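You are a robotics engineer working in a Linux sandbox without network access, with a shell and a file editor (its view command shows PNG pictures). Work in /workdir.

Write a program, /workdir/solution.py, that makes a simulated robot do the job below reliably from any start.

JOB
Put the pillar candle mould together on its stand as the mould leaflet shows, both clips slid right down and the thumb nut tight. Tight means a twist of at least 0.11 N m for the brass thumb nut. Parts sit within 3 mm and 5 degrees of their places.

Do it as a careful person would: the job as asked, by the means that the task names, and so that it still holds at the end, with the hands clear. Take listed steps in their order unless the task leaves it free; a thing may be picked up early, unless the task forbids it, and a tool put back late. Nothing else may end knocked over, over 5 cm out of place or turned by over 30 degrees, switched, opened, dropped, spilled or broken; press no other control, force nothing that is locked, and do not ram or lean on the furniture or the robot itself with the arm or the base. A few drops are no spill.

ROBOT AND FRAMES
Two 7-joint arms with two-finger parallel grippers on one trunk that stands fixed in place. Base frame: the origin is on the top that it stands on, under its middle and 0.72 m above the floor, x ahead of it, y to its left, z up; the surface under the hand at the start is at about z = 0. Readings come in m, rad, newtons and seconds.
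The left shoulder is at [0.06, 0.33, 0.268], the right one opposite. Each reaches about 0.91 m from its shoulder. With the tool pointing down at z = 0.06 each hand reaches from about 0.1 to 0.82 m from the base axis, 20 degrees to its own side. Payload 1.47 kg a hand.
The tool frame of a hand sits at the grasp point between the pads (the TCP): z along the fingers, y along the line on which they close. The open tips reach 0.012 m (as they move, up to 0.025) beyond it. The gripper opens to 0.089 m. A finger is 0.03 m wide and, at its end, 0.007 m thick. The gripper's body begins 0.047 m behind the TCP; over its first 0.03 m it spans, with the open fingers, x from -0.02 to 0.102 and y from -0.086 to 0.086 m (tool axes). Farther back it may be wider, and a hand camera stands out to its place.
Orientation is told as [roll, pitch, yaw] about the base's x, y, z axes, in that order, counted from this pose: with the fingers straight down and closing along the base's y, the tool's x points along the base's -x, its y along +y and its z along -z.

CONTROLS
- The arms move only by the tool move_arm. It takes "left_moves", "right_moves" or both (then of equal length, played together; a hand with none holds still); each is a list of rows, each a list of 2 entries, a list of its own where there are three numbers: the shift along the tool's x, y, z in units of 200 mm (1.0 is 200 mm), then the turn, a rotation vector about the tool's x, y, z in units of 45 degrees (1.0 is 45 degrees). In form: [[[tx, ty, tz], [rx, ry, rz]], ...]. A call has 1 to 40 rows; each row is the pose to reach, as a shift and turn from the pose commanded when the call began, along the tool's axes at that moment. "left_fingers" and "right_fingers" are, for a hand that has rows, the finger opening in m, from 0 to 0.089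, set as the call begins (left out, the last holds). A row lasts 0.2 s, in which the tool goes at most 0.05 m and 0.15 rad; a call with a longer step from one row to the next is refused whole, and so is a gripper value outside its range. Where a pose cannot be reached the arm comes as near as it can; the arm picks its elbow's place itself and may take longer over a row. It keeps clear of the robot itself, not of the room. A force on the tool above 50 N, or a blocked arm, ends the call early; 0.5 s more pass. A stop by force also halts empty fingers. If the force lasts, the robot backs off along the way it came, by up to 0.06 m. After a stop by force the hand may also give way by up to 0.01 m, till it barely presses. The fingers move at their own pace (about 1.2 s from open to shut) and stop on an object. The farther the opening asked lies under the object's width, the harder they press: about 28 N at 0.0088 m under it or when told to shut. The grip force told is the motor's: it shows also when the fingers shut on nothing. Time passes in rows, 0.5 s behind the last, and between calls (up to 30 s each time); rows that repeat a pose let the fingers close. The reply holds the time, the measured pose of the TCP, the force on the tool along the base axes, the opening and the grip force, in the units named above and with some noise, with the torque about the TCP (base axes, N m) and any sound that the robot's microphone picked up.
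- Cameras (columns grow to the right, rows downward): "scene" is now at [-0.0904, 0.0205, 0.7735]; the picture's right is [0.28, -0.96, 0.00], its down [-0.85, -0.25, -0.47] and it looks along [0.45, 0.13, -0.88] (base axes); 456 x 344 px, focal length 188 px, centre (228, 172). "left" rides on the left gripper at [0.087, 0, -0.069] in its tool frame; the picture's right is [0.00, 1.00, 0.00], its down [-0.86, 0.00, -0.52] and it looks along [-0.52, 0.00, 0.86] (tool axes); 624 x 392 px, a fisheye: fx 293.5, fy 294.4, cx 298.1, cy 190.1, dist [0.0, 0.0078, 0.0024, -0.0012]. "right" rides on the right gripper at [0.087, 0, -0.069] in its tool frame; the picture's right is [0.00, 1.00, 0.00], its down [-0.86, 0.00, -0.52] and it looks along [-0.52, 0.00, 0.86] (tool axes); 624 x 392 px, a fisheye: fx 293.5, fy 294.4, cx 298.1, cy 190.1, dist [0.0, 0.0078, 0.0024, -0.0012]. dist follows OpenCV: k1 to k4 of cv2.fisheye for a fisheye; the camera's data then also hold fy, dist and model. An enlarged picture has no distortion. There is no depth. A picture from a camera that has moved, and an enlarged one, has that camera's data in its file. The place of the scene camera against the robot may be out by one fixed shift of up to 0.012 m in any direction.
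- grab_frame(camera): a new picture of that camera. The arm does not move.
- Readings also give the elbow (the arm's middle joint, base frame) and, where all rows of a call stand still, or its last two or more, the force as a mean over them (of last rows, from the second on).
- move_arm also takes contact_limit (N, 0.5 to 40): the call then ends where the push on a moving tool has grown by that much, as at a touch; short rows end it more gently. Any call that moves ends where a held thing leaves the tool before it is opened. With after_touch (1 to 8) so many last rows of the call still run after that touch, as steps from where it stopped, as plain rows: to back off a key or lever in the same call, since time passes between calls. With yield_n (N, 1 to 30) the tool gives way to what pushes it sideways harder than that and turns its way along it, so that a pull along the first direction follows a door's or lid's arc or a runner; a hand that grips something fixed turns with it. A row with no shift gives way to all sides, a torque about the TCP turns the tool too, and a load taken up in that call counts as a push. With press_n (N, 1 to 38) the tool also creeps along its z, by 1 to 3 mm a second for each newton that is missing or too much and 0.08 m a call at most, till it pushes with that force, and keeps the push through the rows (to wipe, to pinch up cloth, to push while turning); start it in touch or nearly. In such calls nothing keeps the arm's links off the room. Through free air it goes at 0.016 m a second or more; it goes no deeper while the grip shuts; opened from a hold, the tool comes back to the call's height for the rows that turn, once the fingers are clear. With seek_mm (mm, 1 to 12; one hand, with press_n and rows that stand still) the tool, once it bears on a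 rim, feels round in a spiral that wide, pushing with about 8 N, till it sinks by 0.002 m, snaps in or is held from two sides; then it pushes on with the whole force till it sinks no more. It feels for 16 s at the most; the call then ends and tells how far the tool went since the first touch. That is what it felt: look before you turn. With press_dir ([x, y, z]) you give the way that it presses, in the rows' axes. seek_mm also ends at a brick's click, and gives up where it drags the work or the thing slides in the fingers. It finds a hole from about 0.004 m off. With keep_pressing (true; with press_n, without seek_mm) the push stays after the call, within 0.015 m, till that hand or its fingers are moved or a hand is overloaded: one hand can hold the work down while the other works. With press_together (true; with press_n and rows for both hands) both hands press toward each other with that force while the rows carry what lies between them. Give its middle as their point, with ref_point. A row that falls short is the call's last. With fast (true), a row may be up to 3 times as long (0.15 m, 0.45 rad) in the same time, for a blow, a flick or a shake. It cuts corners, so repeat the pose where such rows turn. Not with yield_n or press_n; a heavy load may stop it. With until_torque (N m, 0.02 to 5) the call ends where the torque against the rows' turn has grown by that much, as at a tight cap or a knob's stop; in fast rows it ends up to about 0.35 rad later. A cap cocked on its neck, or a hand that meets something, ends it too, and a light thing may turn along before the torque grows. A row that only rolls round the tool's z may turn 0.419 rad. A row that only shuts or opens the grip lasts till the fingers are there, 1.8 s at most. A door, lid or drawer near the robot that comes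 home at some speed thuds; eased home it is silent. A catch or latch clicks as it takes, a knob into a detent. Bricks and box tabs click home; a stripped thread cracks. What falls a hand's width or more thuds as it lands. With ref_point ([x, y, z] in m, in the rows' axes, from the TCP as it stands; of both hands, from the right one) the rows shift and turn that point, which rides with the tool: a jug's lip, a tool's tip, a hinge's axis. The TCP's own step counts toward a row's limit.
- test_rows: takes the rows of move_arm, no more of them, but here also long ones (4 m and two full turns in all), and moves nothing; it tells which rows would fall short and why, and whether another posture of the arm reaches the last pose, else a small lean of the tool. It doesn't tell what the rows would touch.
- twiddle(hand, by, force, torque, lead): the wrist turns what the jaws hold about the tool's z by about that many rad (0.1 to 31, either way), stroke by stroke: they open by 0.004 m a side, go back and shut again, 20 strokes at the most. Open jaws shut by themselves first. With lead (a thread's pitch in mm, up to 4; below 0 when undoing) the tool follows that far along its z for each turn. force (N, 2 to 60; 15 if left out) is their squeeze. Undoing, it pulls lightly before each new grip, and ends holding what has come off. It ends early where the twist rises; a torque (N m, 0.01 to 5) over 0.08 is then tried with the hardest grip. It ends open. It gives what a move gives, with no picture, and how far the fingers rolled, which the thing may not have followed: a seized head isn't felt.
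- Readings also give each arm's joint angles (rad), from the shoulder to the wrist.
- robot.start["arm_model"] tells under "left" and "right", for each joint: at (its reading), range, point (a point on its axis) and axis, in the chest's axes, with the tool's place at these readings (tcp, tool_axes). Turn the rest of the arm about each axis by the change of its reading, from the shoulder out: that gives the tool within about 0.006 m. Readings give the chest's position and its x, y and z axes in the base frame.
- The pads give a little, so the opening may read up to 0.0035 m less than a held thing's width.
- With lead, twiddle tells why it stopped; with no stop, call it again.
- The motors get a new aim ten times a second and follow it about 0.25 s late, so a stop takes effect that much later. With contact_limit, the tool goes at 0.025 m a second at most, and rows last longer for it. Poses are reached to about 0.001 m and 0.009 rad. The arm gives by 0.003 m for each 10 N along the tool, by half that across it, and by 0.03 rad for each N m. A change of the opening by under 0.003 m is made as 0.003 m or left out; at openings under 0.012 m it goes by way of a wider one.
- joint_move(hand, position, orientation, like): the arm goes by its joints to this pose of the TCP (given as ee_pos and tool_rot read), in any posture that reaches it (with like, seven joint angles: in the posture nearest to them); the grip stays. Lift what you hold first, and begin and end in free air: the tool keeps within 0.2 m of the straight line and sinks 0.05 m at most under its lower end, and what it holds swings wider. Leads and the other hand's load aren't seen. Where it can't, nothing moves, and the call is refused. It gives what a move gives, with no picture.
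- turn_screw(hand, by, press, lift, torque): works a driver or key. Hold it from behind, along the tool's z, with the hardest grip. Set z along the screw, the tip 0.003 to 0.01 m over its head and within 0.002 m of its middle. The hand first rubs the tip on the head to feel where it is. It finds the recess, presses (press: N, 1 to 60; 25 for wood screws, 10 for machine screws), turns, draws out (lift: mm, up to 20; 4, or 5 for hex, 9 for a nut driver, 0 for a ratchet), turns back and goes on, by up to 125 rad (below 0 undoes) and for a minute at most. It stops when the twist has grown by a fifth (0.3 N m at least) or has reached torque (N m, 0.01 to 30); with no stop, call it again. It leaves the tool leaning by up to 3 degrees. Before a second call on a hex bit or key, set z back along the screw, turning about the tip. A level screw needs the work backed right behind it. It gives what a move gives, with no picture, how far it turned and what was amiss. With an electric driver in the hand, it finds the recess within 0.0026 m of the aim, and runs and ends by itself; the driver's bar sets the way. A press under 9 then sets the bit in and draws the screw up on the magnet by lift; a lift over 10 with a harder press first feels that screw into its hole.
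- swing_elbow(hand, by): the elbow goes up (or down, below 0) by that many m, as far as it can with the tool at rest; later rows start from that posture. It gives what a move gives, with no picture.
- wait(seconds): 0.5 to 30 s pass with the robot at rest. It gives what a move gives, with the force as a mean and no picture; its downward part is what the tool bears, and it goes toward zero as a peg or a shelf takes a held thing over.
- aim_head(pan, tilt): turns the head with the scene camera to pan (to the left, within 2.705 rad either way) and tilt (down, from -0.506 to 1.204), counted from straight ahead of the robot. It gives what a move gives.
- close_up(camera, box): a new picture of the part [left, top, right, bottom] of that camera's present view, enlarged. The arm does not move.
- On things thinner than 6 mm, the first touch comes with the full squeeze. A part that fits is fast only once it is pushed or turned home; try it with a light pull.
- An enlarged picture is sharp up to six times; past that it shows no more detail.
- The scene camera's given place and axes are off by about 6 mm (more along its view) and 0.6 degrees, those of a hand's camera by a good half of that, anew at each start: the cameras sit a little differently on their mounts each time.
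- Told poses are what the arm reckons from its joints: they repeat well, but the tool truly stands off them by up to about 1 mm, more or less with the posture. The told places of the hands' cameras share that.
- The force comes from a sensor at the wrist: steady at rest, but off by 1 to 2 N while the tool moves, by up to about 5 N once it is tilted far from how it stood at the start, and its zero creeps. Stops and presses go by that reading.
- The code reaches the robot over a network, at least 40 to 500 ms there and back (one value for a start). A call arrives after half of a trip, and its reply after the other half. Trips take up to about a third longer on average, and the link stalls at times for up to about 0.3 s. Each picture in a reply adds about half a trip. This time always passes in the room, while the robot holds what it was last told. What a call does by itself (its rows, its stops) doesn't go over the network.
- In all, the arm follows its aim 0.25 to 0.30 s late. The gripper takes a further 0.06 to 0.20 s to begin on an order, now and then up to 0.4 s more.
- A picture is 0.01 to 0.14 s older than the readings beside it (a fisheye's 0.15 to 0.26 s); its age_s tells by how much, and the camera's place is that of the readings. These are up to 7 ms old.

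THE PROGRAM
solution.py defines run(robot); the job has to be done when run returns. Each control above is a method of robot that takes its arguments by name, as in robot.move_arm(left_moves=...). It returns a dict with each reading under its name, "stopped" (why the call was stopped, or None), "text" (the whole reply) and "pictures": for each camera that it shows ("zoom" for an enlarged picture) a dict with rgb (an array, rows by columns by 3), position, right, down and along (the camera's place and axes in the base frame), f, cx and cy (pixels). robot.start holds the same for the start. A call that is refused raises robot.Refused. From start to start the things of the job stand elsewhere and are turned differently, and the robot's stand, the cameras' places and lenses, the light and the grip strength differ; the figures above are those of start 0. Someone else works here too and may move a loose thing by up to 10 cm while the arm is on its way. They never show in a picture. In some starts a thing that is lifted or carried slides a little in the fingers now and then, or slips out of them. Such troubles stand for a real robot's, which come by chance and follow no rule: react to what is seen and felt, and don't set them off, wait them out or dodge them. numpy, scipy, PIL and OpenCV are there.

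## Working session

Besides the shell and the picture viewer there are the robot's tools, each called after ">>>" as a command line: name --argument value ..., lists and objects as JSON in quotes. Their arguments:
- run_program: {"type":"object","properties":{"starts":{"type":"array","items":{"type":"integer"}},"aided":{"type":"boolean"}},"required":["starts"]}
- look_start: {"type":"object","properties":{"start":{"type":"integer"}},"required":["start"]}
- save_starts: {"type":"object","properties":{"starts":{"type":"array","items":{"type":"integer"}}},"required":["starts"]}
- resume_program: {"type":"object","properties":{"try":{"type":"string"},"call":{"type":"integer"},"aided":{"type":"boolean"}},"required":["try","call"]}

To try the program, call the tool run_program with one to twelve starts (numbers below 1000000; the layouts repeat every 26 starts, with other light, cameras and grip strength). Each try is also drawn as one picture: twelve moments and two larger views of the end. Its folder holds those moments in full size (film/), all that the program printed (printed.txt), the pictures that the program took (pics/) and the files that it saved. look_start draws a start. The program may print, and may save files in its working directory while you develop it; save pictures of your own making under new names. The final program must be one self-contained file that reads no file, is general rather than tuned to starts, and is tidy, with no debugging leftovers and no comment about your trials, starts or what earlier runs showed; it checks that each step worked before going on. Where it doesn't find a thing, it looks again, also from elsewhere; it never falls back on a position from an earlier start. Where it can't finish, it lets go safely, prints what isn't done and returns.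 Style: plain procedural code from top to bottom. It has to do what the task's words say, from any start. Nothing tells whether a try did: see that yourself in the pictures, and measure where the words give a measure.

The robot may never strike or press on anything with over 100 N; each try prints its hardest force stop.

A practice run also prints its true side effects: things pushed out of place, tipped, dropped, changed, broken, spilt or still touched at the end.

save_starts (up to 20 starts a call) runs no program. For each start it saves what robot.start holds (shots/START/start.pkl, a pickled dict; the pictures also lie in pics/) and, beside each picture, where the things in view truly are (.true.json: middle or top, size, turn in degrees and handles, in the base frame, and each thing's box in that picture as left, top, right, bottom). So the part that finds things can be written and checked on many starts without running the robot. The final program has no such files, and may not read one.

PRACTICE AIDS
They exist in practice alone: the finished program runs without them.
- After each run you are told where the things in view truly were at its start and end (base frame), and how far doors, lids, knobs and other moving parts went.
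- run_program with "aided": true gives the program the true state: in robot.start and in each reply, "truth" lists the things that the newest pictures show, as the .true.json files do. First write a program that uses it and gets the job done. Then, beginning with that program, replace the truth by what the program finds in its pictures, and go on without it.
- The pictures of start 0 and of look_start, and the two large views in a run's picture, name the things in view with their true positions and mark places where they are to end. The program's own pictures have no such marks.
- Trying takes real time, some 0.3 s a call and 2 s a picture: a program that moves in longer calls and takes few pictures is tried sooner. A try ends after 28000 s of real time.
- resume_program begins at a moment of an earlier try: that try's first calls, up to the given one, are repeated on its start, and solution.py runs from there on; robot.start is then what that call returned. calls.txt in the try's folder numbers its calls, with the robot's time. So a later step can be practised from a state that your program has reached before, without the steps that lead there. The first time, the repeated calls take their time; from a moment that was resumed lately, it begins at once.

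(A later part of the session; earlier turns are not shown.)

```bash
cd /workdir && ls dev dev/src runs 2>/dev/null | head -100; cat /tmp/x2.py; cat dev/x_drop.py
```

```text
dev:
a.png
b.png
base0.py
brief.sh
build.py
c.png
collect.py
ctx.sh
debug.py
ed.py
evs.py
exp1.py
exp2.py
f_bar.png
f_clip.png
f_collar.png
f_half.png
f_nut.png
f_seal.png
lay.py
lib.py
near.py
off.py
params.py
rect.py
sc0.png
sc1.png
slips.py
src
t1.py
t2.py
t3.py
t4.py
t5.py
t_rand.py
t_reach.py
t_reach2.py
t_reach3.py
t_reach4.py
tile.py
x_drop.py
x_reach.py
x_seal.py

dev/src:
10_shapes.py
15_parts.py
20_arms.py
30_edges.py
40_seeing.py
45_ground.py
50_planning.py
60_handling.py
70_job.py

runs:
002_start1
004_start1
005_start20
006_start15
007_start4
008_start18
008_start2
008_start7
009_start26
009_start27
009_start32
009_start34
009_start40
009_start41
009_start43
009_start45
009_start47
009_start48
010_start16
011_start16
012_start16
013_start16
014_start16
015_start16
016_start16
017_start0
017_start18
017_start5
017_start7
018_start1
018_start14
018_start15
018_start17
018_start2
018_start21
018_start22
018_start7
019_start7
020_start7
021_start7
022_start1
022_start14
022_start15
@_wrap('get_ready')
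def _(g,cell):
    global DROPS,STOP_AT,RANGE,MAX_SETBACKS
    g(cell); MAX_SETBACKS=10; STOP_AT=None
    if stand_pose(cell)[1,3]>-0.3: DROPS={'seal':[0],'clip':[0],'collar':[0],'bar':[0],'nut':[0]}; RANGE=(0.01,0.15)

# stress test: let parts fall on the way to the stand
DROPS={'half':[0,2]}; STOP_AT='clip'; RANGE=(0.0,0.09); MAX_SETBACKS=5
_cnt={}
@_wrap('fit_on')
def _(g,cell,plan):
    kind,hand=plan['thing']['kind'],plan['hand']; n=_cnt[kind]=_cnt.get(kind,-1)+1
    rng=np.random.default_rng(int(cell['lens']['left']['rgb'].sum())+n+len(kind))
    if n in DROPS.get(kind,[]):
        held=cell['held']; height=(inverse(stand_pose(cell))@plan['goal'])[2,3]; hover=(0.094 if kind=='clip' else ROD_TIP)+0.012-height
        goal=raised(plan['goal']@held['grip'],hover); load=[carry(inverse(held['grip']),SHAPES[kind]['corners'])]
        w=route(cell,hand,plan['maps'],cell['aim'][hand],wrist_roll(cell,hand),goal,load)[0]
        P=[p for a,b in zip([cell['aim'][hand]]+w[:-1],w) for p in between(a,b,0.012)]; d=rng.uniform(*RANGE)
        k=next(i for i,p in enumerate(P) if norm((p-goal)[:2,3])<=d)
        move(cell,hand,P[:k+1][::-2][::-1],0.025); set_fingers(cell,hand,held['width']+6*MM); send(cell,hand,[cell['aim'][hand]]*4); set_fingers(cell,hand,max(0,held['width']-10*MM))
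        log('PRINT TEST DROP',kind,round(d*1e3)); raise RuntimeError('test drop')
    return g(cell,plan)
@_wrap('advance')
def _(g,cell):
    if next_kind(cell)==STOP_AT: log('PRINT TEST OK'); raise KeyboardInterrupt
    return g(cell)
```

```bash
cd /workdir && wc -l dev/src/* && cat dev/src/70_job*
```

```text
  164 dev/src/10_shapes.py
  109 dev/src/15_parts.py
  266 dev/src/20_arms.py
  193 dev/src/30_edges.py
  239 dev/src/40_seeing.py
   98 dev/src/45_ground.py
  282 dev/src/50_planning.py
  268 dev/src/60_handling.py
  124 dev/src/70_job.py
 1743 total
# ---------------------------------------------------------------- the job

NUT_TORQUE = 0.16
SURE = 20
MOST_STEPS, MOST_SETBACKS = 100, 8


def find(cell, kind):
    """Look for the parts of this kind, from more places if need be; others that are missing are noted too."""
    for places in (LOOKOUTS, MORE_LOOKOUTS):
        look_around(cell, [kind] if kind == "stand" else SEATS, [kind], places)
        for thing in cell["things"]:
            thing["doubted"] = False


def get_ready(cell):
    """Find the stand, calibrate the cameras of the hands that reach it, and survey the bench."""
    for hand in HANDS:
        park(cell, hand)
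    cell.update(things=things_of(cell, "arm base"), hands=HANDS)
    find(cell, "stand")
    expect(things_of(cell, "stand"), "the stand was not found")
    cell["hands"] = [hand for hand in HANDS if arm_terms(cell, hand, stand_pose(cell))[1] < 0.6]
    for hand in cell["hands"]:
        calibrate(cell, hand)
    cell["ground"] = new_ground()
    look_around(cell, SEATS, [], LOOKOUTS)
    cell["ready"] = True


def next_kind(cell):
    return next((kind for kind in SEATS if open_seats(cell, kind)), None)


def advance(cell):
    """Do the next thing that brings the leaflet's next part nearer to its seat."""
    kind = next_kind(cell)
    for thing in cell["things"]:
        if thing["doubted"] and over_seat(cell, thing):
            inspect(cell, thing, lambda: not thing["doubted"], thing["looks"] + 3)
    find(cell, kind)
    parts = [thing for thing in things_of(cell, kind) if thing["loose"]]
    expect(parts, f"no {kind} was found")
    for part in parts:
        cell["focus"] = part
        if over_seat(cell, part):
            if kind == "nut":
                screw_down(cell, part)
            elif kind in ("seal", "clip") and seat_error(cell, part)[1] > 1.5 * MM:
                push_down(cell, part)
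                if part["doubted"] or seat_error(cell, part)[1] > 5 * MM:
                    return
            if not seated(cell, part):
                inspect(cell, part, lambda: seated(cell, part), 2)
            if seated(cell, part):
                part["loose"], cell["last fitted"] = False, part
                return
        elif kind in TELLTALES and part["pose"][2, 2] < 0.7 and part["sureness"] < SURE:
            inspect(cell, part, lambda: part["sureness"] >= SURE, 8)
    plan = next_plan(cell, parts)
    if not plan:
        for part in parts:
            forget(cell, part)
        look_around(cell, SEATS, [], MORE_LOOKOUTS)
        raise RuntimeError(f"there is no way to grip the {kind}")
    if pick_up(cell, plan):
        if "seat" in plan:
            fit_on(cell, plan)
        else:
            set_down(cell, plan["goal"])
    park(cell, plan["hand"])


def recover(cell, gently):
    """Get rid of what is still held, take both hands away, and doubt the places of all that may have moved."""
    for thing in cell["things"]:
        knockable = thing is cell["last fitted"] and thing["kind"] in ("half", "collar", "bar")
        thing["doubted"] = thing["loose"] = thing["loose"] or (knockable and bool(cell["held"]))
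    held = cell["held"]
    if holding(cell) and gently:
        put_aside(cell)
    elif held:
        if opening(cell, held["hand"]) > max(0, held["width"] - 10 * MM) + 2 * MM:
            aim = cell["aim"][held["hand"]]
            lowest = carry(aim @ inverse(held["grip"]), SHAPES[held["thing"]["kind"]]["corners"])[:, 2].min()
            move(cell, held["hand"], [raised(aim, -lowest)], length=0.004, contact_limit=4)
        let_go(cell, 0.05)
        forget(cell, held["thing"])
    for hand in HANDS:
        if cell["aim"][hand][2, 3] < 0.17:
            lift_clear(cell, hand, 0.18 - cell["aim"][hand][2, 3])
        park(cell, hand)


def attempt(cell, action, *arguments):
    """Do this, and say what went wrong if it fails. True if it went well."""
    try:
        action(cell, *arguments)
    except Exception as trouble:
        print(f"Setback: {trouble}.")
        return False
    return True


def persist(cell, action, done):
    """Repeat the action until done() holds, tidying up after each setback. Too many in a row end it."""
    setbacks = 0
    for _ in range(MOST_STEPS):
        if done() or setbacks == MOST_SETBACKS:
            break
        setbacks = 0 if attempt(cell, action) else setbacks + 1
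        if setbacks and not attempt(cell, recover, True):
            attempt(cell, recover, False)
    return done()


def run(robot):
    cell = new_cell(robot)
    if not persist(cell, get_ready, lambda: cell["ready"]):
        print("Not done: nothing is assembled, as the stand could not be found and measured.")
    elif not persist(cell, advance, lambda: not next_kind(cell)):
        print(f"Not done: the {next_kind(cell)} is not in its place, nor what follows it in the leaflet.")
    else:
        print("The mould is assembled and the nut is tight.")
```

```bash
cd /workdir && cat dev/src/10_shapes.py dev/src/15_parts.py
```

```text
"""Assemble the pillar candle mould: seal, two halves, two clips, collar, centring bar, thumb nut.

Parts are found by colour in the hand cameras and measured by fitting their edges. Poses are 4 x 4
matrices in the base frame, in metres; the shapes of the parts are drawn in millimetres.
"""
from functools import cache
from itertools import product

import cv2
import numpy as np
from scipy.ndimage import distance_transform_edt
from scipy.optimize import least_squares
from scipy.spatial import cKDTree
from scipy.spatial.transform import Rotation

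MM = 0.001
DEG = np.pi / 180
X, Y, Z = np.eye(3)


# ---------------------------------------------------------------- poses

def frame(position=(0, 0, 0), turn=(0, 0, 0)):
    pose = np.eye(4)
    pose[:3, :3] = cv2.Rodrigues(np.array(turn, float))[0]
    pose[:3, 3] = position
    return pose


def turned(turn):
    return frame(turn=turn)


def raised(pose, height):
    return frame(height * Z) @ pose


def inverse(pose):
    return np.linalg.inv(pose)


def carry(pose, points):
    """The points, given in the pose's frame, in the frame that the pose is given in."""
    return np.asarray(points) @ pose[:3, :3].T + pose[:3, 3]


def turn_of(pose):
    return Rotation.from_matrix(pose[:3, :3]).as_rotvec()


def twist_of(pose):
    return np.r_[pose[:3, 3], turn_of(pose)]


def apart(pose, other):
    """The distance and the angle between two poses."""
    step = twist_of(inverse(pose) @ other)
    return np.array([norm(step[:3]), norm(step[3:])])


def alike(poses, pose, tolerance):
    return (abs(poses - pose) * [1, 1, 1, 5]).max(axis=(-1, -2)) < tolerance


def nudged(pose, twist):
    return pose @ frame(twist[:3], twist[3:])


def norm(vectors):
    return np.linalg.norm(vectors, axis=-1)


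def unit(vectors):
    return vectors / np.maximum(norm(vectors), 1e-12)[..., None]


def angle_between(a, b):
    return np.arccos(np.clip(unit(a) @ unit(b), -1, 1))


def wrapped(angle):
    return (angle + np.pi) % (2 * np.pi) - np.pi


def heading(vector):
    return np.arctan2(vector[1], vector[0])


def spun_like(pose, other):
    """The pose, turned about its own z to lie nearest to the other one."""
    step = inverse(pose) @ other
    return pose @ turned(np.arctan2(step[1, 0] - step[0, 1], step[0, 0] + step[1, 1]) * Z)


def first(pair):
    return pair[0]


def expect(condition, trouble):
    if not condition:
        raise RuntimeError(trouble)


# ---------------------------------------------------------------- shapes of the parts

def loft(sections, ring=False):
    """A solid through like cross-sections, as vertices and triangles; open ends are capped in strips."""
    sections = np.array(sections, float) * MM
    count, n = sections.shape[:2]
    quads = [[i * n + j, i * n + (j + 1) % n, (i + 1) % count * n + (j + 1) % n, (i + 1) % count * n + j]
             for i in range(count if ring else count - 1) for j in range(n)]
    if not ring:
        cap = np.array([[j, j + 1, n - 2 - j, n - 1 - j] for j in range(n // 2 - 1)])
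        quads += list(cap[:, ::-1]) + list(cap + (count - 1) * n)
    quads = np.array(quads)
    vertices, faces = sections.reshape(-1, 3), np.vstack([quads[:, [0, 1, 2]], quads[:, [0, 2, 3]]])
    return vertices, faces if np.linalg.det(vertices[faces]).sum() > 0 else faces[:, ::-1]


def lathe(profile, sides=40):
    angles = np.arange(sides) * 2 * np.pi / sides
    return loft([[(r * np.cos(a), r * np.sin(a), z) for r, z in profile] for a in angles], ring=True)


def extrude(*levels):
    return loft([[(x, y, z) for x, y in outline] for z, outline in levels])


def block(x0, x1, y0, y1, z0, z1):
    outline = [(x0, y0), (x1, y0), (x1, y1), (x0, y1)]
    return extrude((z0, outline), (z1, outline))


def skin(triangles):
    """Points scattered over the triangles, about three to the square millimetre."""
    chance = np.random.default_rng(0)
    areas = norm(np.cross(triangles[:, 1] - triangles[:, 0], triangles[:, 2] - triangles[:, 0])) / 2
    owners = chance.choice(len(areas), int(3 * areas.sum() / MM ** 2), p=areas / areas.sum())
    return (chance.dirichlet([1, 1, 1], len(owners))[:, :, None] * triangles[owners]).sum(1)


def thinned(points, spacing):
    return points[np.unique(np.rint(points / spacing) @ [1, 1e3, 1e6], return_index=True)[1]]


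def shape(solids, rounded=(), spacing=2.5 * MM):
    """A part's surface, and points along its edges with their direction and both face normals."""
    samples, chance = [], np.random.default_rng(0)
    for vertices, faces in solids:
        corners = vertices[faces]
        normals = unit(np.cross(corners[:, 1] - corners[:, 0], corners[:, 2] - corners[:, 0]))
        owner = {(f[k], f[(k + 1) % 3]): n for f, n in zip(faces, normals) for k in range(3)}
        for (a, b), normal in owner.items():
            run = vertices[b] - vertices[a]
            if a < b and abs(normal @ owner[b, a]) < 0.9995 and norm(run) > chance.uniform(0.1 * MM, 0.6 * spacing):
                count = max(1, round(norm(run) / spacing))
                samples += [(vertices[a] + run * (k + 0.5) / count, unit(run), normal, owner[b, a])
                            for k in range(count)]
    points, runs, left, right = np.array(samples).transpose(1, 0, 2)
    triangles = np.vstack([vertices[faces] for vertices, faces in [*solids, *rounded]])
    surface = thinned(skin(triangles), MM)
    return dict(points=points, runs=runs, normals=(left, right), sharp=(left * right).sum(1) < 0.9,
                middle=(points.min(0) + points.max(0)) / 2, triangles=triangles, surface=surface,
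                sparse=thinned(surface, 3 * MM), corners=thinned(triangles.reshape(-1, 3), MM))


def stand_solids():
    """Origin on the bench under the rod, x along the line of the flanges."""
    ring = [(28.5, 14), (28.5, 19), (30.5, 22), (35, 22), (35, 19), (35, 14)]
    guide = [(6, 14), (6, 19), (8, 22), (14, 22), (14, 19), (14, 14)]
    solids = [lathe([(0.01, 14), (2.5, 14), (2.5, 130.8), (1.5, 132), (0.01, 132)], 24)]
    for side in (1, -1):
        solids.append(loft([[(r * np.cos(a), side * r * np.sin(a), z) for r, z in ring]
                            for a in np.linspace(22, 158, 19) * DEG]))
        solids += [loft([[(end * x, side * y, z) for y, z in guide] for x in (31, 45)]) for end in (1, -1)]
    return solids


def half_solid():
    """Origin at the foot of the mould's axis, y toward the round back. The beads taper at the top."""
    outer = [(27.9 * np.cos(a), 27.9 * np.sin(a)) for a in np.linspace(0.1077, np.pi - 0.1077, 25)]
    inner = [(24.85 * np.cos(a), 24.85 * np.sin(a)) for a in np.linspace(np.pi - 0.008, 0.008, 25)]
    levels = [(z, [(40, bead), (36, bead), (36, 3), *outer, (-36, 3), (-36, bead), (-40, bead),
                   (-40, 0.2), (-37, 0.2), (-36, 0.2), *inner, (36, 0.2), (37, 0.2), (40, 0.2)])
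              for z, bead in ((0, 5.5), (74, 5.5), (80, 3.05))]
    return extrude(*levels)


def clip_solid():
    """Origin under the middle, the closed back toward x. The slot flares at both ends."""
    levels = []
    for z, flare in ((0, 1.2), (2, 0), (68, 0), (70, 1.2)):
        jaw = [(2.8, 6.1 + flare), (-2.4, 6.1 + flare), (-2.4, 3.7 + flare), (-5.9, 3.7 + flare), (-5.9, 9.5),
               (5.8, 9.5)]
        outline = jaw + [(x, -y) for x, y in jaw[::-1]]
        levels.append((z, outline[3:] + outline[:3]))
    return extrude(*levels)


def drilled(length, width, profile):
    """A block with a hole down its middle; the profile gives the hole's radius from the top down."""
    rim = [(length / 2, y * width / 2) for y in (-1, -0.5, 0, 0.5)]
    rim += [(length / 2, width / 2)] + [(x * width / 2, width / 2) for x in (0.5, 0, -0.5)]
    rim += [(-x, -y) for x, y in rim]
    angles = (np.arange(16) - 2) * np.pi / 8
    return loft([[(x, y, 0), (x, y, profile[0][1])] + [(r * np.cos(a), r * np.sin(a), z) for r, z in profile]
                 for (x, y), a in zip(rim, angles)], ring=True)


def telltale(solid, flip):
    """A finely sampled shape with only those edges that tell a part from the same part upside down."""
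    model = shape([solid], spacing=0.6 * MM)
    differs = cKDTree(carry(flip, model["points"])).query(model["points"])[0] > 0.8 * MM
    model.update({key: model[key][differs] for key in ("points", "runs", "sharp")},
                 normals=[normal[differs] for normal in model["normals"]])
    return model


def squashed(model, axis, share):
    squash = np.eye(3) - share * np.outer(axis, axis)
    return dict(model, points=model["points"] @ squash, triangles=model["triangles"] @ squash)


BAR = drilled(76, 16, [(2.95, 10), (2.95, 1.4), (4.35, 0)])
SHAPES = {
    "stand": shape(stand_solids(), rounded=[block(-70, 70, -55, 55, 0, 14)]),
    "seal": shape([lathe([(4.5, 0), (24.4, 0), (24.4, 9), (21.5, 12), (2.95, 12), (2.95, 2)])]),
    "half": shape([half_solid()]),
    "clip": shape([clip_solid()]),
    "collar": shape([lathe([(20.5, 0), (22.5, 0), (24.3, 7), (29.5, 7), (29.5, 25), (26.9, 25)])]),
    "bar": shape([BAR]),
    "nut": shape([lathe([(2.8, 0), (12, 0), (13, 1), (13, 11), (12, 12), (2.8, 12)], 32)]),
    "socket": shape([drilled(40, 40, [(13, 18), (12, 17), (12, 0)])]),
    "arm base": shape([lathe([(0.01, 0), (64, 0), (64, 9), (48, 9), (48, 200), (0.01, 200)], 16)]),
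}
ROUND = ("seal", "collar", "nut")

# The half turns that leave a part looking the same, or nearly so.
FLIPS = {"half": frame((0, 0, 0.08), np.pi * Y), "bar": frame((0, 0, 0.01), np.pi * X),
         "clip": frame((0, 0, 0.07), np.pi * X), "nut": frame((0, 0, 0.012), np.pi * X)}
TELLTALES = {"half": telltale(half_solid(), FLIPS["half"]), "bar": telltale(BAR, FLIPS["bar"])}

# The ways in which a thing can rest, as quarter turns from upright.
RESTS = {"stand": [0 * X], "seal": [0 * X, X, 2 * X], "half": [0 * X, -X, X], "clip": [0 * X, X, Y, -Y],
         "collar": [0 * X, X, 2 * X], "bar": [0 * X, X], "nut": [0 * X, X]}

# Where the parts belong, in the stand's frame and in the leaflet's order.
SEATS = {
    "seal": [frame((0, 0, 0.014))],
    "half": [turned(a * Z) @ frame((0, 0, 0.014)) for a in (0, np.pi)],
    "clip": [turned(a * Z) @ frame((0.0378, 0, 0.022)) for a in (0, np.pi)],
    "collar": [frame((0, 0, 0.087))],
    "bar": [frame((0, 0, 0.112))],
    "nut": [frame((0, 0, 0.122))],
}
ROD_TIP = 0.132


def resting(kind, quarters):
    """The pose of a thing that rests in this way with its middle over the origin."""
    pose = turned(quarters * np.pi / 2)
    middle = carry(pose, SHAPES[kind]["middle"])
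    return frame((-middle[0], -middle[1], -carry(pose, SHAPES[kind]["corners"])[:, 2].min())) @ pose


def slant(kind, pose):
    """How far a part is from upright. A clip and the nut are the same either way up."""
    angle = angle_between(Z, pose[:3, 2])
    return min(angle, np.pi - angle) if kind in ("clip", "nut") else angle


def points_of(thing, which="sparse"):
    return carry(thing["pose"], SHAPES[thing["kind"]][which])
```

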